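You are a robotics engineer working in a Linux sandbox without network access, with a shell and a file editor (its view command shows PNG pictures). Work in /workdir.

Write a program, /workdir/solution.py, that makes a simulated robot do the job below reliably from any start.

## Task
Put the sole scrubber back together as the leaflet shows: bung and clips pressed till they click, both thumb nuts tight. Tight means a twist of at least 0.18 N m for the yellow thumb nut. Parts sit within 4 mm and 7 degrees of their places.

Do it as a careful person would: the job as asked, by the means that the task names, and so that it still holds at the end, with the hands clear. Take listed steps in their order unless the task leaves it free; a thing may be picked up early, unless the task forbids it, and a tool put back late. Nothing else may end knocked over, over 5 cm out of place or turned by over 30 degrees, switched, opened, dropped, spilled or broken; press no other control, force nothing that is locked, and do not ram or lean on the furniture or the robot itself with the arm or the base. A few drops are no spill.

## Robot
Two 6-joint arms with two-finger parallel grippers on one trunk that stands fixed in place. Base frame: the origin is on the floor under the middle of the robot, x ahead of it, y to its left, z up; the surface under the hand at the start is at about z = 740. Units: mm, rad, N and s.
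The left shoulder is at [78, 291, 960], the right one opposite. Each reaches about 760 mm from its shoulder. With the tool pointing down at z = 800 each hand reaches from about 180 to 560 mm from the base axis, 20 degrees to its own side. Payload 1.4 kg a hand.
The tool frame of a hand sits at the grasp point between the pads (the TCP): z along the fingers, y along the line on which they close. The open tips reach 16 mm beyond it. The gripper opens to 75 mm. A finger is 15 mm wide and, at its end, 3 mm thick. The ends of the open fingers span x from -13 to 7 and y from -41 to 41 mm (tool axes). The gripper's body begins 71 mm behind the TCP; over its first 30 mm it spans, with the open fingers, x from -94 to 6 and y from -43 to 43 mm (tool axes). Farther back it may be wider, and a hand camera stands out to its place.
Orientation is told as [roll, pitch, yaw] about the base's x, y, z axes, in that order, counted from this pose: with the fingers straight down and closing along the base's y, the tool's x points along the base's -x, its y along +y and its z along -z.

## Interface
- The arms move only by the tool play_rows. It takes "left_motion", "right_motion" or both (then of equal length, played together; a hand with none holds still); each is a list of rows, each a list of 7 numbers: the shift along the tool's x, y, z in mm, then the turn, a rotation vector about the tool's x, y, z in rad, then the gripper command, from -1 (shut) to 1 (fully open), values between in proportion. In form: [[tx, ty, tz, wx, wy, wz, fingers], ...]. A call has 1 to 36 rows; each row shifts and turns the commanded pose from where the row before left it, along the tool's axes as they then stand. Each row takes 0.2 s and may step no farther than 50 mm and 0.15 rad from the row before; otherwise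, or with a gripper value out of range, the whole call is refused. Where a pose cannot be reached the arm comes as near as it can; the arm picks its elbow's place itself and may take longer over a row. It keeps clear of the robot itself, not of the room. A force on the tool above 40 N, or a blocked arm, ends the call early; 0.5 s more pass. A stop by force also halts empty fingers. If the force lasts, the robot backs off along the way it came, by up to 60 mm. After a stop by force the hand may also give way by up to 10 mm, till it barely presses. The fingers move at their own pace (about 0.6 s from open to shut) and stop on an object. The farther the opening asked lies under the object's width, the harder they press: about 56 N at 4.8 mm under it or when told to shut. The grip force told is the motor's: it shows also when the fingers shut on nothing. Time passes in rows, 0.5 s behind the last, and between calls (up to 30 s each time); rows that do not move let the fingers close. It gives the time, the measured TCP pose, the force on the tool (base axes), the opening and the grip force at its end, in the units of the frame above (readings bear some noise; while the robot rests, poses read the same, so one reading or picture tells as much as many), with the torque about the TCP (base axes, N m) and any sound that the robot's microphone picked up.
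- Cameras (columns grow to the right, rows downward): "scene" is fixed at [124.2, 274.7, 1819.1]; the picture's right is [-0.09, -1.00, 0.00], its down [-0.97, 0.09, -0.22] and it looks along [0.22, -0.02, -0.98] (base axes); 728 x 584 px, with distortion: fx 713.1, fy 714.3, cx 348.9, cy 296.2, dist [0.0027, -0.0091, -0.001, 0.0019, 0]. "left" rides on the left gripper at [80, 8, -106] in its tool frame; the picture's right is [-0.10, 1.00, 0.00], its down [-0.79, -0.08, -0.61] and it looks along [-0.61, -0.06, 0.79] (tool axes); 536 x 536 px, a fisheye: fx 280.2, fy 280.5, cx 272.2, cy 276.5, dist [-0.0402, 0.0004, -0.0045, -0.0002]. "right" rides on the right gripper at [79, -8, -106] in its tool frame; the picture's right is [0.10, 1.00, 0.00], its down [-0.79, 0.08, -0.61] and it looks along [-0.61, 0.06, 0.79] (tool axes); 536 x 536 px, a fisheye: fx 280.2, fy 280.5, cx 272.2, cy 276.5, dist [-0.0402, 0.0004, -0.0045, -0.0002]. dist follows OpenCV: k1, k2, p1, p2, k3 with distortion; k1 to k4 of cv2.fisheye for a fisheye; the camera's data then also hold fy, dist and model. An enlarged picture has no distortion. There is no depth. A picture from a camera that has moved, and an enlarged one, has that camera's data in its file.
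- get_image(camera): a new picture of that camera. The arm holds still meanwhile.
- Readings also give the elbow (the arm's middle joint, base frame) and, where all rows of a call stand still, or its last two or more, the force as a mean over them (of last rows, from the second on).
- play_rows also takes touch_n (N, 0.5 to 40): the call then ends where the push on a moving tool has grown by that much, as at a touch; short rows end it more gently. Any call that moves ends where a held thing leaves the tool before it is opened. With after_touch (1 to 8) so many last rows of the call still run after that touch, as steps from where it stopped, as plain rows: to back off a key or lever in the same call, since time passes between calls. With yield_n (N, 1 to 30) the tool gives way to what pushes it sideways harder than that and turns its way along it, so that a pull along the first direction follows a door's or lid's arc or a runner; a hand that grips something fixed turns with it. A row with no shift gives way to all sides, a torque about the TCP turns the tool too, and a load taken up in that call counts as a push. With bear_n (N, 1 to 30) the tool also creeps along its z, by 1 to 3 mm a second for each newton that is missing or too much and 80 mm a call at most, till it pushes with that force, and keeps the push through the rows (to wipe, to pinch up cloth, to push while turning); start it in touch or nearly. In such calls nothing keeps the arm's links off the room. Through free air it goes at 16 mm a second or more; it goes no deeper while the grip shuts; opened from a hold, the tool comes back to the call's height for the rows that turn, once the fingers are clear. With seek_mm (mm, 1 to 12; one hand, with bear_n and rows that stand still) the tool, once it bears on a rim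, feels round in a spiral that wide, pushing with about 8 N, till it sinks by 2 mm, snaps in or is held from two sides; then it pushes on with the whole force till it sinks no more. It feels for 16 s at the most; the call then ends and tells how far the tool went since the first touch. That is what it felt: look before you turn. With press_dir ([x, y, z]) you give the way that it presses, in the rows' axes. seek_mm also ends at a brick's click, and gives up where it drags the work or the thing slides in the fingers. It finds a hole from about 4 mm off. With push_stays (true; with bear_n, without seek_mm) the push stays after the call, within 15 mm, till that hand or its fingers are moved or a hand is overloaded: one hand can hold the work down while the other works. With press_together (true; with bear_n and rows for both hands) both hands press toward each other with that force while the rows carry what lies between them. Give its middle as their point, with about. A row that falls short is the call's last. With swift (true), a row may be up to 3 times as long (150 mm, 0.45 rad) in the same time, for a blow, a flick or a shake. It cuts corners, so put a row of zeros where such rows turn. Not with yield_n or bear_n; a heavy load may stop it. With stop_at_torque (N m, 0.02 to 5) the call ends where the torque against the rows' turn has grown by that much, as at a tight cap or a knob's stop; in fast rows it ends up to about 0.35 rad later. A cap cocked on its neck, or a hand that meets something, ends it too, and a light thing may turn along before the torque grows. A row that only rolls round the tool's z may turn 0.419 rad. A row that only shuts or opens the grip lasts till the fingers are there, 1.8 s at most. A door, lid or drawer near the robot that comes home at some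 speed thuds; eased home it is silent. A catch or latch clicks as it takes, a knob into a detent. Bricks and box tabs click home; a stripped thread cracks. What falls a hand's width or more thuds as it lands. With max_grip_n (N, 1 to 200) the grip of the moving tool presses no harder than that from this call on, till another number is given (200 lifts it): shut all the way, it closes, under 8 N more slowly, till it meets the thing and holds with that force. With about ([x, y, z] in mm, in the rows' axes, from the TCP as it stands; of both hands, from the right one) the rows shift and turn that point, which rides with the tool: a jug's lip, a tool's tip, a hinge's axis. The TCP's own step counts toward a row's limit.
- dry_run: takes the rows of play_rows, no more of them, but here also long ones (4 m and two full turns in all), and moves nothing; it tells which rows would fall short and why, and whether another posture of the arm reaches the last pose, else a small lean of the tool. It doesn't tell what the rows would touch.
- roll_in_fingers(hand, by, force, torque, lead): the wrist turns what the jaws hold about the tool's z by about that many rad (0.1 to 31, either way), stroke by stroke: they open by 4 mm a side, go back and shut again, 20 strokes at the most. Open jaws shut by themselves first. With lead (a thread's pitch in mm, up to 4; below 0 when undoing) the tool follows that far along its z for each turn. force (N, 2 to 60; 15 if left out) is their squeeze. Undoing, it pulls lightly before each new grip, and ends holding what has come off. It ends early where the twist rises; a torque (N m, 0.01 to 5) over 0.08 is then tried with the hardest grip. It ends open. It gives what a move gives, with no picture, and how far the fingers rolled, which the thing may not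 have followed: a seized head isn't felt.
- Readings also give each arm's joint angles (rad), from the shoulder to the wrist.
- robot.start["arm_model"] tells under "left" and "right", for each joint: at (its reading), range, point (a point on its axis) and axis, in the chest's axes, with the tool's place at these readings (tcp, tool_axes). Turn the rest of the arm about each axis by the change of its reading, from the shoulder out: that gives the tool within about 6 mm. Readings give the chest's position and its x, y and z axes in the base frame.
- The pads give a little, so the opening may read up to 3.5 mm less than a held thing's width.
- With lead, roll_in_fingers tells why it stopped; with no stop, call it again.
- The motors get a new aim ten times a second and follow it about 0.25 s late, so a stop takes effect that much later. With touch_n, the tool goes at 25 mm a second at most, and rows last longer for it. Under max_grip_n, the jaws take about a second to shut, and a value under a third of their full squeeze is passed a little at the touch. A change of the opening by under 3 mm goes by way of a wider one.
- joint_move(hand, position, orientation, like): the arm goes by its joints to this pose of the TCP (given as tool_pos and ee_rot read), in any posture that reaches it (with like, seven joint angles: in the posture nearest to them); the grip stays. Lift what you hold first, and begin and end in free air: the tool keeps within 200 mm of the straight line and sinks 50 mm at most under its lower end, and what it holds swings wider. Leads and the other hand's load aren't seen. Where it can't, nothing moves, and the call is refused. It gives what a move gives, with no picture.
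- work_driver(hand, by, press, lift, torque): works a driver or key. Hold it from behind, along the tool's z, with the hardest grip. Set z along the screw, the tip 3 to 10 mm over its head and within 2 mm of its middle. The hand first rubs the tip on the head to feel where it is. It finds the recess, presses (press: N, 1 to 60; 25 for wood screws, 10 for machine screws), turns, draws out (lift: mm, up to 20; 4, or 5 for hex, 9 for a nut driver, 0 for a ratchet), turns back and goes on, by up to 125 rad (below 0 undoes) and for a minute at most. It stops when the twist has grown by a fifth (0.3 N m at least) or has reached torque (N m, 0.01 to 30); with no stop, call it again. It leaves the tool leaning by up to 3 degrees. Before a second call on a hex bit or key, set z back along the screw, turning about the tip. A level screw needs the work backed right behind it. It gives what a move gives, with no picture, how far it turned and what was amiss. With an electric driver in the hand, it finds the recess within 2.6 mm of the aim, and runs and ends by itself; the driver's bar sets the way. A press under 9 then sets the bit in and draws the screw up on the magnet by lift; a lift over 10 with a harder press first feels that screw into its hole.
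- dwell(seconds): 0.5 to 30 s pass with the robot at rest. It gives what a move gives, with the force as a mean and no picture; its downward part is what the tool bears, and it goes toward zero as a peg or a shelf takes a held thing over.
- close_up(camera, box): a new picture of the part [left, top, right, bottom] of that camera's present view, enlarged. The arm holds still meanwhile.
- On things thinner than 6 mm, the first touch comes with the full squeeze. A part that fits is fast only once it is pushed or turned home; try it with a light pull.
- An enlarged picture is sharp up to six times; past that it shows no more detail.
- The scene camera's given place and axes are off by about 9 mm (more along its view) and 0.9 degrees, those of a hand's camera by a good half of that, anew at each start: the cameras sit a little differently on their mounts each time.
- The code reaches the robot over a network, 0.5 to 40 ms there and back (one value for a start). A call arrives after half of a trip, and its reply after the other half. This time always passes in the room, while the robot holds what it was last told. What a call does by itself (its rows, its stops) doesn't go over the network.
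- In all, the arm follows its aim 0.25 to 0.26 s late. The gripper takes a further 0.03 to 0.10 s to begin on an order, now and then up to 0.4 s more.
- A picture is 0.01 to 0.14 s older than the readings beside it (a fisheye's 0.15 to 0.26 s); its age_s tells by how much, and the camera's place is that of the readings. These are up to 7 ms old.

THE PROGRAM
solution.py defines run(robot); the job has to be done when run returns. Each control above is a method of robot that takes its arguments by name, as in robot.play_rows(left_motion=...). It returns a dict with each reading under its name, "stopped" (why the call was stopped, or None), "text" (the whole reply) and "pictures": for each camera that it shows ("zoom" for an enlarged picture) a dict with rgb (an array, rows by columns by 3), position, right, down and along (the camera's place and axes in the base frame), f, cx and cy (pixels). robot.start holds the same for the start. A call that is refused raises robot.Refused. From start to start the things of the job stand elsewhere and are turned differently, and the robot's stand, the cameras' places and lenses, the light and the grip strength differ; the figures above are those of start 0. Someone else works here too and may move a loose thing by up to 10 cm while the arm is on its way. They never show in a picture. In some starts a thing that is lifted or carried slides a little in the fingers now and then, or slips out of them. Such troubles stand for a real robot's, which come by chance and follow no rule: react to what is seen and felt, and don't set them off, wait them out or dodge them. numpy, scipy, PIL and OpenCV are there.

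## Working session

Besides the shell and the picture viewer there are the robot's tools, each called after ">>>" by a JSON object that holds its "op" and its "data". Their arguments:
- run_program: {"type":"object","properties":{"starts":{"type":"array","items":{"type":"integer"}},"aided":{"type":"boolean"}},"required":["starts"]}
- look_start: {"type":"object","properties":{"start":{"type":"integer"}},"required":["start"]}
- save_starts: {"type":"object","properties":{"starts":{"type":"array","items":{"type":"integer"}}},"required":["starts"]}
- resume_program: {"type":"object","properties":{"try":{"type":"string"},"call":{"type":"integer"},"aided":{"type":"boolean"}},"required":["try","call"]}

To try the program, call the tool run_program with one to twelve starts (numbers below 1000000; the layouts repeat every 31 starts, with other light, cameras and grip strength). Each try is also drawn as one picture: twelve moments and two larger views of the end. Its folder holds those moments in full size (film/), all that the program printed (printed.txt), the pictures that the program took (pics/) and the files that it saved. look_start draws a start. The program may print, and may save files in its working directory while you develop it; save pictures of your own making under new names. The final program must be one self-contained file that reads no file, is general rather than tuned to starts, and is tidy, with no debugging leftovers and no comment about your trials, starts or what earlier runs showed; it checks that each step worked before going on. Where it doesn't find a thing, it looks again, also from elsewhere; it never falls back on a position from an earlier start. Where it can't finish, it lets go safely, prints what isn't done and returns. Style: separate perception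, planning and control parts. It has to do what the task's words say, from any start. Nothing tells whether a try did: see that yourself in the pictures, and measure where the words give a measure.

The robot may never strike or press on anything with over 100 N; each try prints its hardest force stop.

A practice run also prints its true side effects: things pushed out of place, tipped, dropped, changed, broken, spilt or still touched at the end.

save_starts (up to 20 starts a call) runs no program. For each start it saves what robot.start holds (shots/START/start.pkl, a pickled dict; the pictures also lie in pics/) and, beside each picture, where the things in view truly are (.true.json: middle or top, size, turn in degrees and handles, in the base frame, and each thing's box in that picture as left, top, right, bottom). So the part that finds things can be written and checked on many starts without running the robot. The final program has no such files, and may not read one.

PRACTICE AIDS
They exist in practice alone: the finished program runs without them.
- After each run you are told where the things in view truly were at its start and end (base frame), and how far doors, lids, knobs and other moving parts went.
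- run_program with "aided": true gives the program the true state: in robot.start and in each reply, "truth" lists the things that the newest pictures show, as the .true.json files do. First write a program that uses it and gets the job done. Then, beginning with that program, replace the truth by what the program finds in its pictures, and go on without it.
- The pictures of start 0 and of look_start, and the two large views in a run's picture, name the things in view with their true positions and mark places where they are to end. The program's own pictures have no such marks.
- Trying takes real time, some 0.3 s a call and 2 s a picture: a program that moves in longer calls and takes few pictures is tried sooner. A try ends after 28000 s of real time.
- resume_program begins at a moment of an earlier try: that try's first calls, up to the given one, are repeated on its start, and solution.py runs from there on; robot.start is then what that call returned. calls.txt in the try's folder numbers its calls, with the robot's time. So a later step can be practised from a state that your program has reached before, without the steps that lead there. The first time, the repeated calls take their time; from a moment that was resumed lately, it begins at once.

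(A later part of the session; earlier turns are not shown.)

```bash
cd /workdir; sed -n 1,330p src/p_plan.py
```

```text
# =============================================================================
# Planning
# =============================================================================

TILTS = np.radians(np.arange(-45, 76, 7.5))
TIP_CORNERS = np.array([(7, 0, 16), (-6, 0, 16), (-20, 0, 0)], float)
GAPS = ((10.0, 0.0), (6.0, 0.3), (3.5, 0.9))
RELEASE_GAP = 3.5
LEAST_SLACK, SAFE_SLACK, LEAST_ROOM = 1.5, 5.0, 0.2
STOPOVER_HEIGHT = 30.0
SHOVE_REACH, SHOVE_GAP = 240.0, 4.0
SHOVERS = np.array([(0, 0), (18, 0), (45, -1), (45, 1), (75, -1), (75, 1)])
AWKWARD, RISKY, DEAD_END, IMPOSSIBLE = 2.5, 3.5, 10.0, 20.0
STROKE_STEP, STROKE_STEPS, STROKE_OPENING = math.radians(7.5), 16, 41.0
CLEAR_SIGHT = unit(vec(-0.3, 0, 1))


@functools.lru_cache(maxsize=None)
def gripper_skin(hand, opening):
    """Points all over the gripper, and the room in mm that each should keep."""
    fingers = [solid.skin(5 if solid.middle[2] > -13 else 9) for solid in finger_solids(opening)]
    rest = [solid.skin(15) for solid in palm_solids(opening) + LEFT_CAMERA + [ROLL_MOTOR]]
    points = np.vstack(fingers + rest) * (1, 1 if hand == "left" else -1, 1)
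    return points, np.clip(2.5 + 0.1 * (16 - points[:, 2]), 2.5, 12), len(rest[-1])


def hold_pose(hold, tilt):
    """The tool's pose in a part's frame when it holds the part with a tilt."""
    tool = tool_pose(np.zeros(3), hold.yaw, tilt)
    tool = tool.shifted(-tool(PAD))
    return tool.shifted(UP * (hold.tips - tool(TIP_CORNERS)[:, 2].min()))


def backed_off(tool):
    return tool.shifted(-45 * tool.R[:, 2])


@dataclass
class Held:
    """A part in a hand, with its pose in the tool's frame."""
    kind: Kind
    hand: str
    width: float
    grip: Pose

    def tool_for(self, pose, height=0.0):
        return pose.shifted(UP * height) @ self.grip.inv()


@dataclass
class Grasp:
    """A hand, a hold and a tilt for a kind of part."""
    kind: Kind
    hand: str
    hold: Hold
    tilt: float

    @property
    def cost(self):
        return self.hold.cost + 0.8 * abs(self.tilt - 0.25)

    def held(self, lift=np.zeros(3)):
        """The part as this grasp holds it, with the tool shifted along the part's axes."""
        return Held(self.kind, self.hand, self.hold.width, hold_pose(self.hold, self.tilt).shifted(lift).inv())


def grasps_of(kind):
    ways = itertools.product(HANDS, [hold for hold in kind.holds if hold.tips is not None], TILTS)
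    return sorted((Grasp(kind, *way) for way in ways), key=lambda grasp: grasp.cost)


@dataclass
class Move:
    """How a hand goes to a thing: its pose and opening there, and the shifts that it comes by and goes by."""
    hand: str
    tool: Pose
    opening: float
    way_in: list
    way_out: list
    cost: float

    @property
    def start(self):
        return self.tool.shifted(self.way_in[-1])

    def along(self, way):
        return [self.tool.shifted(shift) for shift in way]


@dataclass
class Pick(Move):
    """A move that takes a thing. One that is `askew` has a hold instead of a grasp, and the fingers turn the thing into line."""
    grasp: object
    held: Held

    @property
    def askew(self):
        return isinstance(self.grasp, Hold)


@dataclass
class Shove(Move):
    """A move that pushes a thing along the table by a shift."""
    shift: np.ndarray


def bite(points):
    """How deep points in the tool's frame lie within the outline of the pads."""
    x, z = points[..., 0], points[..., 2]
    return np.min([16 - z, z + 19, 7 - x, 0.745 * (x + 6) - 0.667 * (z - 16)], axis=0)


def skewed_grips(kind, hold, settings):
    """Tool poses in a part's frame, as stacks of turns and places, and what each costs for being skew or shallow.

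    A setting tells which of the part's alike turns is meant, the swivel, incline and tilt of the tool, and the place
    of its pad's middle: across the hold's face, along the closing line, and in height.
    """
    frames = np.array(kind.alike)[settings[:, 0].astype(int)] @ turn_z(hold.yaw)
    turns = Rotation.from_euler("ZXY", settings[:, 1:4]).as_matrix() @ TOOL_DOWN
    places = settings[:, 4:7] - turns @ PAD
    face = grid(np.linspace(*hold.across, 9), [-hold.width / 2, hold.width / 2], np.linspace(*hold.height, 9))
    depth = bite((face - places[:, None]) @ turns).reshape(-1, 9, 2, 9).max(axis=(1, 3)).min(axis=1)
    skew = np.linalg.norm(settings[:, 1:3] * kind.telling[[2, 0]] * (1, 1.6), axis=1)
    cost = hold.cost + 2.5 * skew ** 2 + np.clip(1.6 - depth / 4.5, 0, 1) + 0.03 * np.abs(settings[:, 5])
    return frames @ turns, np.einsum("nij,nj->ni", frames, places), np.where(depth > 3, cost, np.inf)


@functools.lru_cache(maxsize=None)
def finger_ends(opening):
    """Points along the edges of the fingers' ends, in rows from the tips on."""
    rows = np.array([[(x, side * (opening / 2 + y), z) for side in (-1, 1) for x in (7, (7 + back) / 2, back) for y in faces]
                     for z, back, *faces in FINGER[:3]])
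    return np.vstack([np.linspace(rows[0], rows[1], 6), np.linspace(rows[1], rows[2], 4)[1:]]).reshape(-1, 3)


def shoving(thing, turns, ways, settings):
    """Places of the tool just behind a thing, for stacks of its turns and of ways to push; how high on the thing the
    fingers then bear, and how far they can be trusted to push it before it slips off them.

    A setting tells which of the SHOVERS is meant (opening and finger), its offset across the way, and its height.
    """
    skin = thing.pose(thing.kind.skin) - thing.middle
    level, frames = skin[:, 2].min(), np.stack([ways, np.cross(UP, ways), np.broadcast_to(UP, ways.shape)], axis=2)
    radius = np.max(-ways @ skin[skin[:, 2] > level + 3].T, axis=1)[:, None, None]
    shover, turns = settings[:, 0].astype(int), np.swapaxes(turns, 1, 2) @ frames
    ends = np.float32([finger_ends(opening) for opening in SHOVERS[:, 0]])[shover] @ np.float32(turns)
    tips = np.column_stack([np.zeros(len(ways)), SHOVERS[shover].prod(axis=1) / 2, np.full(len(ways), 14)])
    across = np.einsum("ni,ni->n", tips, turns[..., 1]) + settings[:, 1]
    rise = settings[:, 2] - ends[..., 2].min(axis=1)
    inside = radius ** 2 - (ends[:, None, :, 1] - across[:, None, None] - vec([0], [-5], [5])) ** 2
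    bears = (inside > 0) & (ends[:, None, :, 2] + rise[:, None, None] < np.ptp(skin[:, 2]) - 1)
    fronts = np.where(bears, ends[:, None, :, 0] + np.sqrt(np.abs(inside)), -1e3)
    height, fronts = ends[np.arange(len(ends)), fronts[:, 0].argmax(axis=1), 2] + rise, fronts.max(axis=2)
    hollow = np.where(fronts[:, 0] > -1e3, fronts[:, 1:].min(axis=1) - fronts[:, 0], -1e3)
    places = np.einsum("nij,nj->ni", frames, np.column_stack([-fronts[:, 0] - SHOVE_GAP, -across, level + rise]))
    return thing.middle + places, height, 60 * np.exp(0.8 * np.minimum(hollow, 2))


def evolved(rate, bounds, broods=1):
    """The possible settings that were bred for low cost, each with its cost. A bound is lowest, highest and scatter."""
    (low, high, scatter), random = np.transpose(bounds), np.random.default_rng(0)
    kept = random.uniform(low, high, (broods, 40000, len(low)))
    kept, costs = np.vstack(kept), np.concatenate([rate(settings) for settings in kept])
    for share in (1.5, 1, 1, 1, 0.7, 0.7, 0.5, 0.5, 0.3, 0):
        best = np.argsort(costs)[:40]
        kept, costs = kept[best], costs[best]
        if costs[0] > IMPOSSIBLE + 8 + 12 * share or not share:
            break
        settings = np.repeat(kept[:15], 30, axis=0)
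        settings = np.clip(settings + share * random.normal(0, scatter, settings.shape), low, high)
        kept, costs = np.vstack([kept, settings]), np.append(costs, rate(settings))
    return [(setting, cost) for setting, cost in zip(kept, costs) if cost < IMPOSSIBLE]


class Planner:
    """Chooses grips and paths that the arms reach and that keep clear of all that is known."""

    def __init__(self, calibration, world, without=None, besides=()):
        self.calibration, self.world = calibration, world
        placed = [*world.obstacles(without), (TRUNK, calibration.stand()), *((thing.kind.body, thing.pose) for thing in besides)]
        self.solids = [solid.placed(pose) for solids, pose in placed for solid in solids]

    def distance(self, points, enough, table=TABLE - 2):
        """Each point's distance from the table and the obstacles, as far as it is below `enough`."""
        flat = points.reshape(-1, 3).astype(np.float32)
        columns = np.ascontiguousarray(flat.T)
        distance = np.minimum(columns[2] - table, enough)
        for solid in self.solids:
            low, high = solid.corners.min(axis=0) - enough, solid.corners.max(axis=0) + enough
            near = np.nonzero((columns[2] < high[2]) & (columns[0] > low[0]) & (columns[0] < high[0])
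                              & (columns[1] > low[1]) & (columns[1] < high[1]))[0]
            distance[near] = np.minimum(distance[near], solid.depth(flat[near]))
        return distance.reshape(points.shape[:-1])

    def clearance(self, hand, tools, joints, opening, load=None, least=0.0):
        """The share of the wanted room that the gripper and its load keep at each tool pose, 1 being all of it."""
        skin, wanted, motor = gripper_skin(hand, round(opening))
        points = np.repeat(skin[None], len(tools), axis=0)
        unroll = Rotation.from_rotvec(joints[:, 5:] * UP * self.calibration.arms[hand].roll_sense).as_matrix()
        points[:, -motor:] = (points[:, -motor:] - ROLL_AXIS) @ unroll + ROLL_AXIS
        if load is not None:
            points = np.concatenate([points, np.repeat(load[None], len(tools), axis=0)], axis=1)
            wanted = np.concatenate([wanted, np.full(len(load), 2.0)])
        points = points @ np.array([tool.R.T for tool in tools]) + np.array([tool.p for tool in tools])[:, None]
        wanted = np.maximum(wanted, least)
        return np.minimum((self.distance(points, wanted.max()) / wanted).min(axis=1), 1)

    def costs(self, hand, chains, opening, graded=False):
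        """What it costs to pass through each chain of tool poses, for want of reach and room.

        A chain that is impossible costs inf or, if `graded`, IMPOSSIBLE and the more the farther it is off.
        """
        joints, slack = self.calibration.solve(hand, [tool for chain in chains for tool in chain])
        joints, slack = joints.reshape(len(chains), -1, 6), slack.reshape(len(chains), -1).min(axis=1)
        across, down = np.array([chain[0].R[2, 1:] for chain in chains]).T
        room = np.where((slack > (-40 if graded else LEAST_SLACK)) & (down < -0.3), 1.0, -9.0)
        for stage in range(joints.shape[1]):
            alive = np.nonzero(room > (-3 if graded else LEAST_ROOM))[0]
            if len(alive):
                tools = [chains[index][stage] for index in alive]
                room[alive] = np.minimum(room[alive], self.clearance(hand, tools, joints[alive, stage], opening))
        costs = 3 * (1 - room) + np.maximum(1 - slack / 30, 0) + 2 * np.maximum(1 - slack / 7, 0)
        costs += 0.05 * np.abs(joints[:, 0, 5]) + 0.1 * np.abs(joints[:, 0, 4] - math.pi / 2) + 0.6 * np.abs(across)
        for tried in self.world.in_vain:
            gaps = np.array([(np.linalg.norm(chain[0].p - tried.p) / 50, np.linalg.norm(chain[0].R - tried.R) / 0.3) for chain in chains])
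            costs += np.exp(-np.sum(gaps ** 2, axis=1))
        return costs + np.where((room > LEAST_ROOM) & (slack > LEAST_SLACK), 0, IMPOSSIBLE if graded else np.inf)

    def best_pick(self, thing, grasp, near=None):
        """The cheapest way to take a thing with a grasp, or None."""
        kind, heights = thing.kind, thing.pose(thing.kind.corners)[:, 2]
        ways = []
        for part in (thing.pose @ Pose(R) for R in kind.alike):
            tool = grasp.held().tool_for(part)
            lift = max(heights.min() + 3 - tool(TIP_CORNERS)[:, 2].min(), 0)
            if lift < 6 and tool.R[2, 2] < -0.45 and abs(tool.R[2, 1]) < (0.6 if kind is ROLLER else 0.3):
                ways.append((grasp.held(lift * part.R[2]), tool.shifted(UP * lift)))
        best = None
        for gap, gap_cost in GAPS if ways else ():
            opening = min(grasp.hold.width + 2 * gap, WIDE_OPEN)
            picks = []
            for held, tool in ways:
                rise = max(heights.max() - tool(TIP_CORNERS)[:, 2].min() + 10, 32)
                cost = gap_cost + grasp.cost + (3 * near.gap(tool)[1] if near else 0)
                for slant, extra in ((UP, 0), (tool.R[:, 2] / tool.R[2, 2], 0.3)):
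                    way = [UP * 12, UP * 12 + slant * rise]
                    picks.append(Pick(grasp.hand, tool, opening, way, way, cost + extra, grasp, held))
            chains = [pick.along([0, pick.way_in[1] / 2, pick.way_in[1]]) for pick in picks]
            for pick, cost in zip(picks, self.costs(grasp.hand, chains, opening)):
                pick.cost += cost
            for pick in sorted(picks, key=lambda pick: pick.cost):
                if pick.cost >= (best.cost if best else np.inf):
                    break
                if self.lifts_freely(thing, pick):
                    best = pick
            if best and best.cost < grasp.cost + 0.5:
                break
        return best

    def lifts_freely(self, thing, pick):
        """Whether the palm spares the thing, and the thing comes out without brushing anything."""
        skin = thing.pose(thing.kind.skin)
        in_tool = pick.tool.inv()(skin)
        if min(solid.depth(in_tool).min() for solid in palm_solids(round(pick.opening))) < 6:
            return False
        distance = self.distance(np.stack([skin + shift for shift in np.linspace(*pick.way_out, 3)]), 4.0)
        return distance[1:].min() >= min(distance[0].min() - 0.5, 3.0)

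    def pick_askew(self, thing, hand, hold, near=None):
        """The cheapest way to get any grip on a thing by a hold, or None."""
        kind, top = thing.kind, thing.pose(thing.kind.corners)[:, 2].max()
        around = Planner(self.calibration, self.world, thing, [thing])
        openings = sorted({min(hold.width + 2 * gap, WIDE_OPEN) for gap in (3.5, 6, 10, 18)})

        def pick_of(tool, setting):
            slant = tool.R @ (math.sin(setting[8]), 0, -math.cos(setting[8]))
            length = np.clip((top + 10 - tool(TIP_CORNERS)[:, 2].min()) / max(slant[2], 0.1), 40, 60)
            return Pick(hand, tool, openings[int(setting[7])], [slant * 12, slant * length], [], 0.0, hold, None)

        def rate(settings):
            R, p, costs = skewed_grips(kind, hold, settings)
            R, p = thing.pose.R @ R, thing.pose(p)
            costs += 4 / (np.take(openings, settings[:, 7].astype(int)) - hold.width - 2 * np.abs(settings[:, 5])).clip(1, 20)
            costs += 3 * np.linalg.norm(R - near.R, axis=(1, 2)) if near else 0
            costs[(R[:, 2, 2] > -0.3) | (np.abs(R[:, 2, 1]) > (0.95 if kind is ROLLER else 0.5))] = np.inf
            return self.thinned_costs(around, hand, R, p, costs, lambda index: pick_of(Pose(R[index], p[index]), settings[index]))

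        bounds = [(0, len(kind.alike) - 0.01, 0), (-0.6, 0.6, 0.07), (-0.5, 0.5, 0.07), (-math.pi, math.pi, 0.07),
                  (hold.across[0] - 8, hold.across[1] + 8, 2), (-6, 6, 1.5), (hold.height[0] - 4, hold.height[1] + 8, 2),
                  (0, len(openings) - 0.01, 0.4), (-0.9, 0.9, 0.15)]
        for setting, cost in evolved(rate, bounds):
            (R,), (p,), _ = skewed_grips(kind, hold, setting[None])
            pick = pick_of(thing.pose @ Pose(R, p), setting)
            (R,), (p,), _ = skewed_grips(kind, hold, setting[None, :7] * (0, 0, 0, 1, 1, 0, 1))
            upward = Pose(min(kind.alike, key=lambda alike: round(alike[:, 2] @ R[:, 2], 2)))
            pick.held, pick.cost = Held(kind, hand, hold.width, Pose(R, p).inv() @ upward), cost
            if self.with_way_out(thing, pick):
                return pick
        return None

    def thinned_costs(self, around, hand, R, p, costs, move_of):
        """Adds the graded costs of the moves to many tool poses; the less promising ones are dropped early, at inf.

        The ways in are judged by the planner `around`, which also knows the thing that they lead to.
        """
        alive = np.nonzero(np.isfinite(costs))[0]
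        if len(alive):
            slack = self.calibration.solve(hand, list(map(Pose, R[alive], p[alive])))[1]
            alive = alive[np.argsort(np.maximum(4 - slack, 0), kind="stable")[:min((slack > -25).sum(), 2000)]]
        moves, worst = {index: move_of(index) for index in alive}, np.zeros(len(costs))
        stages = ((around, lambda move: [0], 2000), (around, lambda move: np.linspace(*move.way_in, 3), 200),
                  (self, lambda move: move.way_out or [0], 150))
        for planner, way_of, count in stages:
            alive = alive[np.argsort((costs + worst)[alive])[:count]]
            for opening in {moves[index].opening for index in alive}:
                group = [index for index in alive if moves[index].opening == opening]
                chains = [moves[index].along(way_of(moves[index])) for index in group]
                worst[group] = np.maximum(worst[group], planner.costs(hand, chains, opening, True))
        return np.where(np.isin(np.arange(len(costs)), alive), costs + worst, np.inf)

    def with_way_out(self, thing, pick):
        """A pick with the straightest way up that frees the thing, or None."""
        inward = unit((self.calibration.stand()(self.calibration.arms[pick.hand].foot) - pick.tool.p) * (1, 1, 0))
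        for slant in (UP, UP + 0.15 * inward, UP + 0.4 * inward, pick.way_in[0] / pick.way_in[0][2]):
            pick.way_out = [slant * 12, slant * 45]
            chain = pick.along(np.linspace(*pick.way_out, 3))
            if self.costs(pick.hand, [chain], pick.held.width)[0] < np.inf and self.lifts_freely(thing, pick):
```

```bash
cd /workdir; sed -n 330,610p src/p_plan.py
```

```text
            if self.costs(pick.hand, [chain], pick.held.width)[0] < np.inf and self.lifts_freely(thing, pick):
                return pick
        return None

    def move_again(self, thing, move, shift):
        """A move like an earlier one for a thing that turned out to lie a little shifted, or None."""
        if isinstance(move, Shove):
            return dataclasses.replace(move, tool=move.tool.shifted(shift)) if np.linalg.norm(shift) < 5 else None
        if move.askew:
            return self.pick_askew(thing, move.hand, move.grasp, move.tool)
        return self.best_pick(thing, move.grasp, move.tool)

    def release_opening(self, held, tool):
        """How wide the fingers should open to leave a part: as wide as there is room for."""
        chain = [tool, tool.shifted(UP * 15), tool.shifted(UP * 30)]
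        openings = [(min(held.width + 2 * gap, WIDE_OPEN), cost) for gap, cost in GAPS]
        return min((cost + self.costs(held.hand, [chain], opening, True)[0], opening) for opening, cost in openings)[1]

    def awkwardness(self, kind, pose):
        """What the best plain grip on an upright part would cost."""
        costs = []
        for grasp in (grasp for grasp in grasps_of(kind) if grasp.tilt in TILTS[::2]):
            tools = [grasp.held().tool_for(pose @ Pose(R)) for R in kind.alike[::2 if kind.alike is ROUND else 1]]
            chains = [[tool, tool.shifted(45 * UP)] for tool in tools]
            costs.append(grasp.cost + self.costs(grasp.hand, chains, grasp.hold.width + 12).min())
        return min(costs)

    def slides_freely(self, thing, shifts):
        """Whether a thing can slide by each of some shifts without meeting anything or falling."""
        skin, ends = thing.pose(thing.kind.skin[::3]), thing.middle + shifts
        room = np.array([self.distance(skin + share * shifts[:, None], 8, -np.inf).min(axis=1) for share in np.linspace(0, 1, 17)])
        level = self.world.level_at(ends) > self.world.level_at(thing.middle) - 10
        return (room.min(axis=0) >= min(room[0, 0] - 0.5, 5)) & on_table(ends, thing.kind.shape.size / 2 + 10) & level

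    def shove_outlook(self, thing, shifts):
        """How far from an easy grip a thing would be after each of some shifts; inf where it is blocked or no nearer."""
        kind, goals = thing.kind, level_shifts(SHOVE_REACH, 30)
        pose = kind.resting(turn_z(thing.pose.yaw), *thing.middle[:2], self.world.level_at(thing.middle))
        goals = goals[self.slides_freely(thing, goals)]
        costs = np.array([self.awkwardness(kind, pose.shifted(goal)) for goal in goals])
        outlook = np.min(costs + np.linalg.norm(shifts[:, None] - goals, axis=2) / 50, axis=1, initial=np.inf)
        gains = (outlook < outlook[len(shifts) // 2] - 0.25) & self.slides_freely(thing, shifts)
        return np.where(gains, outlook + np.linalg.norm(shifts, axis=1) / 120, np.inf)

    def best_shove(self, thing):
        """The cheapest way to push a thing to where it is easier to take, or None."""
        ends = KDTree(level_shifts(160, 8))
        outlook, around = self.shove_outlook(thing, ends.data), Planner(self.calibration, self.world, thing, [thing])

        def shoves_of(settings):
            """A setting: the tool's yaw, incline and tilt, what `shoving` takes, bearing and length, and the way in."""
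            R = Rotation.from_euler("ZXY", settings[:, :3]).as_matrix() @ TOOL_DOWN
            ways = Rotation.from_rotvec(settings[:, 6:7] * UP).as_matrix()[:, :, 0]
            p, height, trusted = shoving(thing, R, ways, settings[:, 3:6])
            shifts = ways * np.minimum(settings[:, 7], trusted)[:, None]
            costs = outlook[ends.query(shifts)[1]] + height / 15 + 20 / np.maximum(trusted, 1)

            def shove_of(hand, index):
                slant, shift = vec(*settings[index, 8:], 1), shifts[index]
                way_out = [*np.linspace(0, shift + SHOVE_GAP * ways[index], 6)[1:], shift, shift + slant * 15, shift + slant * 35]
                opening = SHOVERS[int(settings[index, 3]), 0]
                return Shove(hand, Pose(R[index], p[index]), opening, [slant * 12, slant * 35], way_out, 0.0, shift)
            return R, p, np.where((trusted > 18) & (R[:, 2, 2] < -0.3), costs, np.inf), shove_of

        def rate(hand, settings):
            R, p, costs, shove_of = shoves_of(settings)
            return self.thinned_costs(around, hand, R, p, costs, functools.partial(shove_of, hand))

        bounds = [(-math.pi, math.pi, 0.1), (-1.1, 1.1, 0.07), (-1.2, 1.2, 0.07), (0, len(SHOVERS) - 0.01, 0.3), (-7, 7, 1),
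                  (4, 13, 1), (-math.pi, math.pi, 0.1), (20, 160, 20), *[(-0.6, 0.6, 0.15)] * 2]
        found = [dataclasses.replace(shoves_of(setting[None])[3](hand, 0), cost=cost) for hand in HANDS
                 for setting, cost in evolved(functools.partial(rate, hand), bounds, 4)[:1]]
        return min(found, key=lambda shove: shove.cost, default=None)

    def lowering_costs(self, held, poses, height):
        """What it costs to lower a held part from a height into each of some poses, and to let it go."""
        chains = [[held.tool_for(pose, z) for z in np.linspace(0, height, 2 + int(height / 35))] for pose in poses]
        level = [abs(chain[0].R[2, 1]) < 0.6 for chain in chains]
        return np.where(level, self.costs(held.hand, chains, held.width + 2 * RELEASE_GAP), np.inf)

    def best_place(self, held, seat, near=None):
        """The cheapest turn of a seat for a held part, and its cost."""
        turned = [seat @ Pose(R) for R in held.kind.alike]
        costs = self.lowering_costs(held, turned, hover_height(held.kind, seat))
        costs += [0.5 * near.gap(held.tool_for(pose))[1] if near else 0 for pose in turned]
        return turned[costs.argmin()], costs.min()

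    def choose(self, thing, seats):
        """The cheapest way on for a thing: its cost, a Move, and for a Pick one of the seats or else a stopover."""
        picks, best = [], (np.inf, None, None)
        for grasp in grasps_of(thing.kind):
            pick = self.best_pick(thing, grasp) if grasp.cost < best[0] else None
            picks += [pick] if pick else []
            for seat in seats if pick and pick.cost < best[0] else ():
                best = min(best, (pick.cost + self.best_place(pick.held, seat)[1], pick, seat), key=cost_of)
        picks = best_few(picks, lambda pick: (pick.cost, pick.grasp))
        if not picks or picks[0].cost > AWKWARD:
            holds = {hold.width: hold for hold in thing.kind.holds[::-1]}.values()
            picks += filter(None, (self.pick_askew(thing, hand, hold) for hand in HANDS for hold in holds))
            picks.sort(key=lambda pick: pick.cost)
        if picks and best[0] > picks[0].cost + 2:
            cost, index, pose = self.best_stopover([(pick.cost, pick.held) for pick in picks], seats)
            best = min(best, (cost + 1, picks[index], pose), key=cost_of)
        shove = self.best_shove(thing) if not picks or picks[0].cost > RISKY else None
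        return (shove.cost + 2, shove, None) if shove and shove.cost + 2 < best[0] else best

    def best_stopover(self, ways, seats):
        """Where on the table a part is best set down, to be gripped anew for one of some seats.

        It can be held in several `ways`, each with its cost. Gives the cost, the way's index and the part's pose.
        """
        kind = ways[0][1].kind
        onward = [(grasp.cost + min(self.best_place(grasp.held(), seat)[1] for seat in seats), grasp) for grasp in grasps_of(kind)]
        onward = [(cost, grasp.held()) for cost, grasp in best_few(onward, lambda pair: pair) if cost < np.inf]
        good_enough = ways[0][0] + min(map(cost_of, onward), default=DEAD_END) + 0.8
        best, spots = (np.inf, 0, None), self.free_spots(kind, [held.hand for _, held in ways[:1] + onward[:1]])
        for rest in kind.rests:
            for x, y, _ in spots:
                poses = [kind.resting(yaw @ rest @ flip, x, y, TABLE) for flip in TWO_WAYS for yaw in ROUND]
                down = np.array([cost + self.lowering_costs(held, poses, STOPOVER_HEIGHT) for cost, held in ways])
                down += self.crowding(kind, poses)
                if down.min() >= best[0]:
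                    continue
                up = np.full(len(poses), DEAD_END + ways[0][0] + poses[0].lean)
                for cost, held in onward:
                    up = np.minimum(up, cost + self.lowering_costs(held, poses, STOPOVER_HEIGHT + 15))
                up = up.min() if kind.alike is ROUND and rest is kind.rests[0] else np.minimum(up, np.roll(up, len(ROUND)))
                way, index = np.unravel_index((down + up).argmin(), down.shape)
                best = min(best, ((down + up).min(), way, poses[index]), key=cost_of)
                if best[0] < good_enough:
                    return best
            if best[0] < DEAD_END + ways[0][0]:
                break
        return best

    def crowding(self, kind, poses):
        """What it costs that a part in each of some poses comes near to other things or to the table's edge."""
        skins = np.array([pose(kind.skin[::3]) for pose in poses])
        room = self.distance(skins, 20, -np.inf).min(axis=1)
        return np.where((room > 6) & on_table(skins).all(axis=1), 1 - room / 20, np.inf)

    def free_spots(self, kind, hands):
        """Places on the table with room for a part, those in easy reach of some hands first."""
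        spots = grid(*(np.arange(*span, 30) for span in TABLE_TOP), [TABLE + 4])
        room = max(np.median(kind.shape.high - kind.shape.low) / 2 + 10, 42)
        spots = spots[on_table(spots, room - 5) & (self.distance(spots, room, -np.inf) >= room)]
        feet = [self.calibration.stand()(self.calibration.arms[hand].foot) for hand in hands]
        awkward = sum((np.linalg.norm((spots - foot)[:, :2], axis=1) - 400) ** 2 for foot in feet)
        return spots[np.argsort(awkward)[:40]]

    def best_stroke(self, seat):
        """The cheapest long clockwise stroke round a seated nut: its cost, the hand, and the tool's poses."""
        best = np.inf, None, None
        for grasp in grasps_of(NUT):
            if grasp.cost > best[0]:
                break
            tools = [grasp.held().tool_for(seat @ Pose(turn_z(-angle))) for angle in np.arange(0, 6.28, STROKE_STEP)]
            along = self.costs(grasp.hand, [[tool, tool.shifted(UP * 4)] for tool in tools], STROKE_OPENING)
            worst = self.costs(grasp.hand, [[backed_off(tool)] for tool in tools], STROKE_OPENING)
            for count in range(1, STROKE_STEPS + 2):
                worst = np.maximum(worst, np.roll(along, 1 - count))
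                first = worst.argmin()
                cost = grasp.cost + worst[first] + 2.5 * (STROKE_STEPS + 1) / count
                best = min(best, (cost, grasp.hand, (2 * tools)[first:first + count]), key=cost_of) if count > 4 else best
        return best

    def first_free(self, hand, tools, room):
        """The first of some tool poses that the arm reaches and that keeps so much room, or None."""
        joints, slack = self.calibration.solve(hand, tools)
        for tool, angles in itertools.compress(zip(tools, joints), slack > 2 * SAFE_SLACK):
            if self.clearance(hand, [tool], angles[None], WIDE_OPEN, least=room)[0] >= 1:
                return tool
        return None

    def share_in_sight(self, eye, points):
        """The share of some points that no obstacle hides from an eye."""
        spokes = points - eye
        return np.mean(cast(self.solids, eye, unit(spokes))[0] > np.linalg.norm(spokes, axis=1) - 2)

    def lookout(self, hand, target, sights=(), earlier=()):
        """The cost and the tool pose for a camera to look down on a target and see some points, unlike some earlier eyes."""
        toward = target - self.calibration.stand()(self.calibration.arms[hand].foot)
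        bearing = turn_z(math.atan2(toward[1], toward[0]))
        slants = grid((-0.9, -0.65, -0.45, -0.3, -0.15, 0, 0.2), (-0.6, -0.3, 0, 0.3, 0.6), [1])
        eyes = (target + vec(240, 280, 330, 400, 500)[:, None, None] * unit(slants) @ bearing.T).reshape(-1, 3)
        distances, sight_lines = np.linalg.norm(target - eyes, axis=1), unit(target - eyes)
        eye_costs = np.abs(distances - 280) / 250 + np.abs(np.arccos(-sight_lines[:, 2]) - 0.15)
        eye_costs += sum(np.maximum(1 - np.linalg.norm(eyes - other, axis=1) / 100, 0) for other in earlier)
        eye_costs += [5 * (1 - self.share_in_sight(eye, sights)) if len(sights) else 0 for eye in eyes]
        angles = grid((0, -0.3, -0.6, -0.9), both_ways(2, 0.4), np.arange(-0.6, 0.5, 0.2))
        turns = bearing @ Rotation.from_euler("YZY", angles).as_matrix() @ TOOL_DOWN
        seen = sight_lines @ turns
        costs = eye_costs + 1.5 * np.arccos(np.minimum(seen @ CLEAR_SIGHT, 1)) + np.abs(angles) @ vec([0.4], [0.2], [0])
        places = eyes - (turns @ self.calibration.mounts[hand].p)[:, None]
        costs[(seen[..., 0] < -0.38 * seen[..., 2]) | (seen @ self.calibration.mounts[hand].R[:, 2] < 0.68)] = np.inf
        costs[places[..., 2] < STUD_TOP + 45] = np.inf
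        order = np.argsort(costs, axis=None)[:np.isfinite(costs).sum()]
        options = {Pose(turns[i], places[i, j]): costs[i, j] for i, j in zip(*np.unravel_index(order, costs.shape))}
        tool = self.first_free(hand, list(options), 45)
        return options.get(tool, np.inf), tool

    def chance_of_finding(self, places, last_seen):
        """How likely a missing thing is at each of some places: most where it was last seen or nothing was ever seen."""
        feet = [self.calibration.stand()(arm.foot) for arm in self.calibration.arms.values()]
        remote = np.min([np.linalg.norm((places - foot)[..., :2], axis=-1) for foot in feet], axis=0)
        chance = (1 + 5.0 * self.world.unseen) * np.clip((780 - remote) / 100, 0, 1) * np.exp(-(places[..., 0] / 400) ** 2)
        if last_seen is not None:
            chance += 20 * np.exp(-np.sum((places - last_seen)[..., :2] ** 2, axis=-1) / 110 ** 2)
        return chance * (self.distance(places + 5 * UP, 9, -np.inf) > 8) * (places[..., 1] < 200)

    def parking(self, hand):
        """A tool pose that leaves the table to the other arm."""
        foot = self.calibration.arms[hand].foot
        bearings = np.sign(foot[1]) * vec(1.1, 0.9, 1.3, 1.5, 0.7, 1.7, 0.5)
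        tools = [self.calibration.stand() @ tool_pose((*(foot + turn_z(bearing)[:, 0] * 235)[:2], 1015), bearing)
                 for bearing in bearings]
        return self.first_free(hand, tools, 70) or self.first_free(hand, tools, 35) or tools[0]

    def route(self, hand, start, goal, opening, load=None):
        """Joint angles to pass through from one set to another, and the share of the wanted room that they keep."""
        ends = [start, goal]
        tools = [self.calibration.tool(hand, joints) for joints in ends]
        enough = self.clearance(hand, tools, np.array(ends), opening, load, 14).min() - 0.05
        ways = [[], *([a] for end in tools for a in self.raised(hand, end))]
        ways += [[a, b] for a in self.raised(hand, tools[0]) for b in self.raised(hand, tools[1])]
        ways = sorted(([start, *way, goal] for way in ways), key=lambda way: sum(map(joint_gap, way, way[1:])))
        rooms, best, best_room = {}, None, -np.inf
        for way in ways:
            room = 1.0
            for a, b in zip(way, way[1:]):
                key = a.tobytes(), b.tobytes()
                if key not in rooms and room > best_room:
                    joints = np.linspace(a, b, math.ceil(joint_gap(a, b) / 18) + 2)
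                    clear = self.clearance(hand, [self.calibration.tool(hand, q) for q in joints], joints, opening, load, 14)
                    rooms[key] = min(clear.min(), self.calibration.arms[hand].room(joints).min() / SAFE_SLACK)
                room = min(room, rooms.get(key, -np.inf))
            if room > best_room:
                best, best_room = way, room
            if room >= enough:
                break
        return best, best_room

    def raised(self, hand, tool):
        """Joint angles that hold the tool higher, and nearer to the arm's foot where that is needed."""
        inward = unit((self.calibration.stand()(self.calibration.arms[hand].foot) - tool.p) * (1, 1, 0))
        found = []
        for height in (z for z in (30, 75, 120, 165, 215) if z > tool.p[2] - 20):
            pulls = [tool.shifted(UP * (height - tool.p[2]) + inward * pull) for pull in (0, 25, 50, 90, 140, 200, -50, -100)]
            joints, slack = self.calibration.solve(hand, pulls)
            found += list(joints[slack > SAFE_SLACK][[0, 2] if (slack > SAFE_SLACK).sum() > 2 else slice(1)])
        return found


def cost_of(option):
    return option[0]


def best_few(options, cost_and_grasp):
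    """The cheapest option for each hand, hold and rough tilt, the cheapest first."""
    kept = {}
    for option in sorted(options, key=lambda option: cost_and_grasp(option)[0]):
        grasp = cost_and_grasp(option)[1]
        kept.setdefault((grasp.hand, grasp.hold, grasp.tilt // 0.39), option)
    return list(kept.values())[:6]


def next_tap(kind, landings):
    """The likeliest offset of an opening from its expected place, after a part has missed it at some offsets."""
    offsets = level_shifts(6, 0.25)
    chance = 1 / (1 + np.sum(offsets ** 2, axis=1) / 6) ** 2
    for landing in landings:
        chance *= 1 - 0.92 * np.exp(-0.7 * np.sum(((offsets - landing)[:, :2] / kind.play) ** 2, axis=1) ** 2)
    return offsets[chance.argmax()]


def hover_height(kind, seat):
    """How far above its seat a part waits before it goes in."""
    return max(kind.entry, -seat.p[2] + 5) + 16
```

```bash
cd /workdir; cat src/r_control.py; cat src/u_nuts.py
```

```text
# =============================================================================
# Control: arms and cameras
# =============================================================================

STIFFNESS = vec(80, 80, 80, 11, 11, 11)
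FRICTION = np.radians([0.45, 0.85, 0.6, 0.5, 0.52, 0.45])
BACKLASH = np.radians([0.14, 0.04, 0, 0, 0.07, 0.05])
STICKING = np.radians([0.06, 0.15, 0.15, 0.05, 0.05, 0.1])
ROWS_PER_CALL = 36
NO_LOAD = np.zeros(6)


class Stopped(Exception):
    """The robot ended an arm's move early."""

    def __init__(self, arm, why):
        super().__init__(why)
        self.arm = arm


class Arm:
    """One soft arm. Its commands lead the joints by what friction and any wanted push take."""

    def __init__(self, robot, hand, calibration, both):
        self.robot, self.hand, self.calibration, self.both = robot, hand, calibration, both
        self.kinematics = calibration.arms[hand]
        self.joints = self.kinematics.joints_of(read_pose(robot.start, hand))
        self.anchor(read_pose(robot.start, hand))
        self.friction = FRICTION
        self.opening = self.asked = robot.start[hand + "_opening"]
        self.sounds, self.twist = [], 0.0

    def anchor(self, command):
        """Drops the present aim, and takes note of the pose that the robot is now commanded to."""
        self.command, self.aim, self.sense = command, self.joints, np.zeros(6)
        self.bend = self.kinematics.joints_of(command) - self.joints

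    @property
    def tool(self):
        return self.calibration.tool(self.hand, self.joints)

    def joints_for(self, tools):
        return self.calibration.solve(self.hand, tools)[0]

    def slopes(self, joints, point):
        """How a point of the tool (mm) and the tool's turn (rad) change with each joint."""
        tool = self.calibration.tool(self.hand, joints)
        others = [self.calibration.tool(self.hand, joints + step) for step in np.eye(6) * 1e-4]
        return np.array([[*(other(point) - tool(point)), *rotvec_of(other.R @ tool.R.T)] for other in others]).T / 1e-4

    def bend_for(self, point, force):
        """How far the command must lead the joints for a point of the tool to exert a force."""
        return self.slopes(self.joints, point)[:3].T @ force / 1000 / STIFFNESS

    def row_to(self, joints):
        """The rows that bring the command to some joint angles."""
        start, goal = self.command, self.kinematics.tool_at(np.clip(joints, *(self.kinematics.limits + (0.004, -0.004)).T))
        distance, angle = start.gap(goal)
        count = max(math.ceil(distance / 49), math.ceil(angle / 0.147), 1)
        rows = []
        for share in np.arange(1, count + 1) / count:
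            pose = start.toward(goal, share)
            step, self.command = self.command.inv() @ pose, pose
            rows.append([*map(float, step.p), *map(float, rotvec_of(step.R)), self.fingers()])
        return rows

    def fingers(self):
        return float(np.clip(2 * self.asked / WIDE_OPEN - 1, -1, 1))

    def still(self, count):
        return [[0.0] * 6 + [self.fingers()]] * count

    def rows_along(self, path, bend=NO_LOAD):
        """The rows that take the joints through a path, while the bend changes evenly to a new one."""
        rows = []
        for joints, share in zip(path, np.arange(1, len(path) + 1) / len(path)):
            self.sense = np.clip(self.sense + (joints - self.aim) / 0.0004, -1, 1)
            self.aim = joints
            rows += self.row_to(joints + self.sense * self.friction + self.bend + share * (bend - self.bend))
        self.bend = bend
        return rows

    def play(self, rows, **options):
        """Plays some rows as far as the robot can follow them, and raises Stopped unless that is to their end."""
        for first in range(0, len(rows), ROWS_PER_CALL):
            wanted = rows[first:first + ROWS_PER_CALL]
            count = self.rows_in_reach(wanted)
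            reply = self.robot.play_rows(**{self.hand + "_motion": wanted[:count] or self.still(1)}, **options)
            self.take_in(reply)
            if reply["stopped"]:
                for arm in self.both.values():
                    arm.anchor(read_pose(reply, arm.hand))
                raise Stopped(self, reply["stopped"])
            if count < len(wanted):
                for row in rows[first + count:][::-1]:
                    refused, self.command = self.command, self.command @ Pose(turn(row[3:6]), row[:3]).inv()
                self.kinematics.note_refusal(refused)
                self.anchor(self.command)
                raise Stopped(self, "a pose was out of reach")

    def rows_in_reach(self, rows):
        if not np.any(np.array(rows)[:, :6]):
            return len(rows)
        short = re.search(r"fall short: row (\d+)", self.robot.dry_run(**{self.hand + "_motion": rows})["text"])
        return int(short[1]) - 1 if short else len(rows)

    def take_in(self, reply):
        read = self.kinematics.joints_of(read_pose(reply, self.hand))
        before, self.joints = self.joints, np.clip(self.joints, read - BACKLASH, read + BACKLASH)
        self.calibration.moved(self.hand, np.abs(self.joints - before))
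        self.opening = reply[self.hand + "_opening"]
        self.twist = reply[self.hand + "_moment"][2]
        self.sounds += re.findall(r"[a-z]+", str(reply.get("heard") or ""))
        self.reply = reply  #DEV

    def latched(self):
        """Whether a catch was heard to take, and not to let go since."""
        return [sound for sound in self.sounds if sound in ("snap", "pop")][-1:] == ["snap"]

    def swing(self, way, pace=40.0):
        """Goes through free air by way of some joint angles, at up to `pace` mm a row."""
        way = np.array([self.aim, *way])
        marks = np.cumsum([0, *map(joint_gap, way, way[1:])])
        ramp = np.arange(1, 200)
        count = next(n for n in ramp if np.minimum(np.minimum(ramp[:n], ramp[:n][::-1]) / 3, 1).sum() * pace >= marks[-1])
        steps = np.minimum(np.minimum(ramp[:count], ramp[:count][::-1]) / 3, 1)
        along = np.cumsum(steps) / steps.sum() * marks[-1]
        self.go_freely(np.stack([np.interp(along, marks, column) for column in way.T], 1))

    def glide(self, tools, pace=10.0):
        """Goes through free air along straight lines between tool poses."""
        self.go_freely(self.line(tools, pace))

    def line(self, tools, pace):
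        """Joint angles along straight lines from the present aim through some tool poses."""
        poses = [self.calibration.tool(self.hand, self.aim)]
        for tool in tools:
            start = poses[-1]
            distance, angle = start.gap(tool)
            count = max(math.ceil((distance + 150 * angle) / pace), 1)
            poses += [start.toward(tool, share) for share in np.arange(1, count + 1) / count]
        return self.joints_for(poses[1:])

    def go_freely(self, path, wait=0):
        """Follows a path without touching anything, and learns of the joints' friction and the command's drift."""
        driven = np.abs(path[-1] - self.aim) > 1e-4
        self.play(self.still(wait) + self.rows_along(path) + self.still(1))
        short = np.clip(self.aim - self.joints, -0.025, 0.025) * driven * (np.abs(self.sense) > 0.5)
        self.friction = np.clip(self.friction + 0.2 * short * self.sense, 0.4 * FRICTION, 1.8 * FRICTION)
        self.command = self.kinematics.tool_at(self.kinematics.joints_of(self.command) - 0.38 * short)

    def settle(self, tool, point, within, tries=5, radius=50):
        """Brings a point of the tool, with all in a radius, to a pose; leaves sticky joints alone where it can."""
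        weights = vec(1, 1, 0.4, 50, 50, radius)
        for _ in range(tries):
            now = self.tool
            miss = np.concatenate([tool(point) - now(point), rotvec_of(tool.R @ now.R.T)]) * weights
            if np.linalg.norm(miss) < within:
                return
            slopes = self.slopes(self.joints, point) * weights[:, None]
            free = np.abs(np.linalg.lstsq(slopes, miss, rcond=1e-3)[0]) > STICKING
            free[3:5] = True
            step = np.zeros(6)
            step[free] = np.linalg.lstsq(slopes[:, free], miss, rcond=1e-3)[0]
            self.aim = self.joints
            self.sense[~free] = 0
            self.go_freely([self.joints + step])

    def feel_along(self, tools, pace):
        """Aims along straight lines between tool poses, and gives way to whatever it meets."""
        self.play(self.rows_along(self.line(tools, pace)) + self.still(1))

    def push(self, tools, point, force):
        """Aims along straight lines between tool poses while building up a force at a point of the tool."""
        path = self.line(tools, 5)
        bend = self.bend_for(point, force)
        count = math.ceil(joint_gap(bend, self.bend) / 12)
        path = np.vstack([path, np.repeat(path[-1:], max(count - len(path), 0), axis=0)])
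        self.play(self.rows_along(path, bend) + self.still(1))

    def relax(self, bend=NO_LOAD):
        """Takes the strain out of the arm where it stands, all but some bend."""
        self.anchor(self.command)
        self.play(self.rows_along([self.joints] * math.ceil(joint_gap(self.bend, bend) / 15 + 0.01), bend) + self.still(1))

    def wind(self, path, force, torque):
        """Shuts the fingers lightly and follows a path; tells whether it got to the end without meeting a torque."""
        self.asked = 0
        try:
            self.play(self.still(1) + self.rows_along(path) + self.still(1), max_grip_n=force, stop_at_torque=torque)
        except Stopped as stop:
            if not re.search("torque|left the tool", str(stop)):
                raise
            return False
        return True

    def grip(self, opening, force=200):
        self.asked = opening
        self.play(self.still(2), max_grip_n=force)


class Eyes:
    """Takes the cameras' pictures."""

    def __init__(self, robot, calibration):
        self.robot, self.calibration = robot, calibration

    def capture(self, arm, picture=None):
        picture = picture or self.robot.get_image(camera=arm.hand)["pictures"][arm.hand]
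        return Capture(arm.hand, arm.joints, arm.opening, picture, white_of(picture["rgb"]))

    def close_up(self, capture, points, margin):
        """An enlarged part of a capture that shows some points."""
        view = self.calibration.shot(capture).view
        pixels = view.project(points)
        half = np.clip(np.ptp(pixels, axis=0).max() / 2 + margin, view.size[0] / 12, view.size[0] / 2)
        middle = np.clip((pixels.min(axis=0) + pixels.max(axis=0)) / 2, half, np.subtract(view.size, half))
        box = [float(value) for value in (*(middle - half), *(middle + half))]
        picture = self.robot.close_up(camera=capture.hand, box=box)["pictures"]["zoom"]
        zoom = View(picture)
        probes = grid(*(np.arange(8, size - 8, 8) for size in zoom.size))
        wide = view.pixels_of(zoom.rays_of(probes))
        ratio = [sample(zoom.rgb[..., k], probes).mean() / sample(view.rgb[..., k], wide).mean() for k in range(3)]
        return Capture(capture.hand, capture.joints, capture.opening, picture, capture.white * np.float32(ratio))

    def overview(self, picture=None):
        picture = picture or self.robot.get_image(camera="scene")["pictures"]["scene"]
        view = View(picture)
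        view.pose = self.calibration.stand() @ view.pose
        return Shot(view, white_of(view.rgb), [(TRUNK, self.calibration.stand())])


# =============================================================================
# Control: thumb nuts
# =============================================================================

THREAD_PITCH = 1.15
RUNNING_GRIP, RUNNING_TORQUE = 22, 0.13
TIGHT_TWIST, TWIST_STEP, TWIST_STEPS = 0.42, math.radians(4), 14
MOST_TURNS = 9


class Fitter(Handler):
    """Runs the thumb nuts down their studs, by strokes about the vertical, and twists them tight."""

    def tighten(self, seat):
        """Tells whether it got the nut on a seat down and tight; counts a nut that isn't there as lost."""
        home = seat.shifted(-THREAD_LENGTH * UP)
        cost, hand, stroke = self.planner().best_stroke(home)
        if hand is None:
            raise Unfinished("no hand has room to turn the thumb nut")
        note("STROKES", hand, len(stroke), round(cost, 1), "tilt", 180 - np.degrees(stroke[0].lean).round())  #DEV
        arm = self.arms[hand]
        self.travel(arm, backed_off(stroke[0]).shifted(UP * THREAD_LENGTH), opening=STROKE_OPENING)
        fit = self.view_seated(arm, NUT, home.toward(seat, 0.5))
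        checkpoint("nut", self, seat)  #DEV
        height = np.clip(fit.pose.p[2] - home.p[2] - 2, 0, 5) if fit.share > 0.4 else 3.0
        arm.glide([stroke[0].shifted(UP * height)], 5)
        tight = self.run_down(arm, stroke, height)
        arm.relax()
        lost = arm.opening < 10
        arm.grip(STROKE_OPENING)
        arm.glide([backed_off(arm.tool)], 8)
        fit = self.view_seated(arm, NUT, home)
        if lost and fit.share < 0.4:
            self.world.seated.pop()
            self.last_seen = seat.p
        return tight and not (fit.share > 0.6 and NUT.gap(home, fit.pose)[0] > 4)

    def run_down(self, arm, stroke, height):
        """Turns a nut from some height over its home until it is tight, and tells whether it got so."""
        angle, free_twists = STROKE_STEP * (len(stroke) - 1), [0.08]
        for _ in range(math.ceil(MOST_TURNS * 2 * math.pi / angle)):
            tools = [tool.shifted(UP * height) for tool in stroke]
            self.open_and_return(arm, tools)
            ran = arm.wind(arm.joints_for(tools[1:]), RUNNING_GRIP, RUNNING_TORQUE)
            log_stroke(self, arm, tools[-1], "ran" if ran else "STUCK")  #DEV
            height = max(height - THREAD_PITCH * tools[0].gap(arm.tool)[1] / (2 * math.pi), 0)
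            if ran and arm.opening < 10:
                return False
            if ran:
                free_twists.append(arm.twist)
                continue
            self.open_and_return(arm, tools)
            if self.twist_tight(arm, tools, max(np.median(free_twists), 0.08)):
                return True
        return False

    def open_and_return(self, arm, tools):
        """Lets go of the nut and goes back to the first of a stroke's poses."""
        path = arm.joints_for(tools)
        arm.asked = STROKE_OPENING
        arm.go_freely(path[:max(np.abs(path - arm.joints).sum(axis=1).argmin(), 1)][::-1], wait=1)
        arm.settle(tools[0], PAD, 2.0, tries=2)
        log_stroke(self, arm, tools[0], "  back")  #DEV

    def twist_tight(self, arm, tools, free_twist):
        """Grips a nut hard and twists it step by step; tells whether it came to bear the torque that is wanted."""
        arm.grip(0)
        for count in range(1, min(TWIST_STEPS, int((len(tools) - 1) * STROKE_STEP / TWIST_STEP)) + 1):
            tool = tools[0].turned(-UP * count * TWIST_STEP, tools[0](PAD))
            arm.feel_along([tool], 4)
            lag = math.degrees(rotvec_of(arm.tool.R @ tool.R.T)[2])
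            log_stroke(self, arm, tool, f"twist {count}")  #DEV
            if lag > 6 or lag > 2.5 and arm.twist - free_twist > TIGHT_TWIST:
                return True
        arm.relax()
        return False
```

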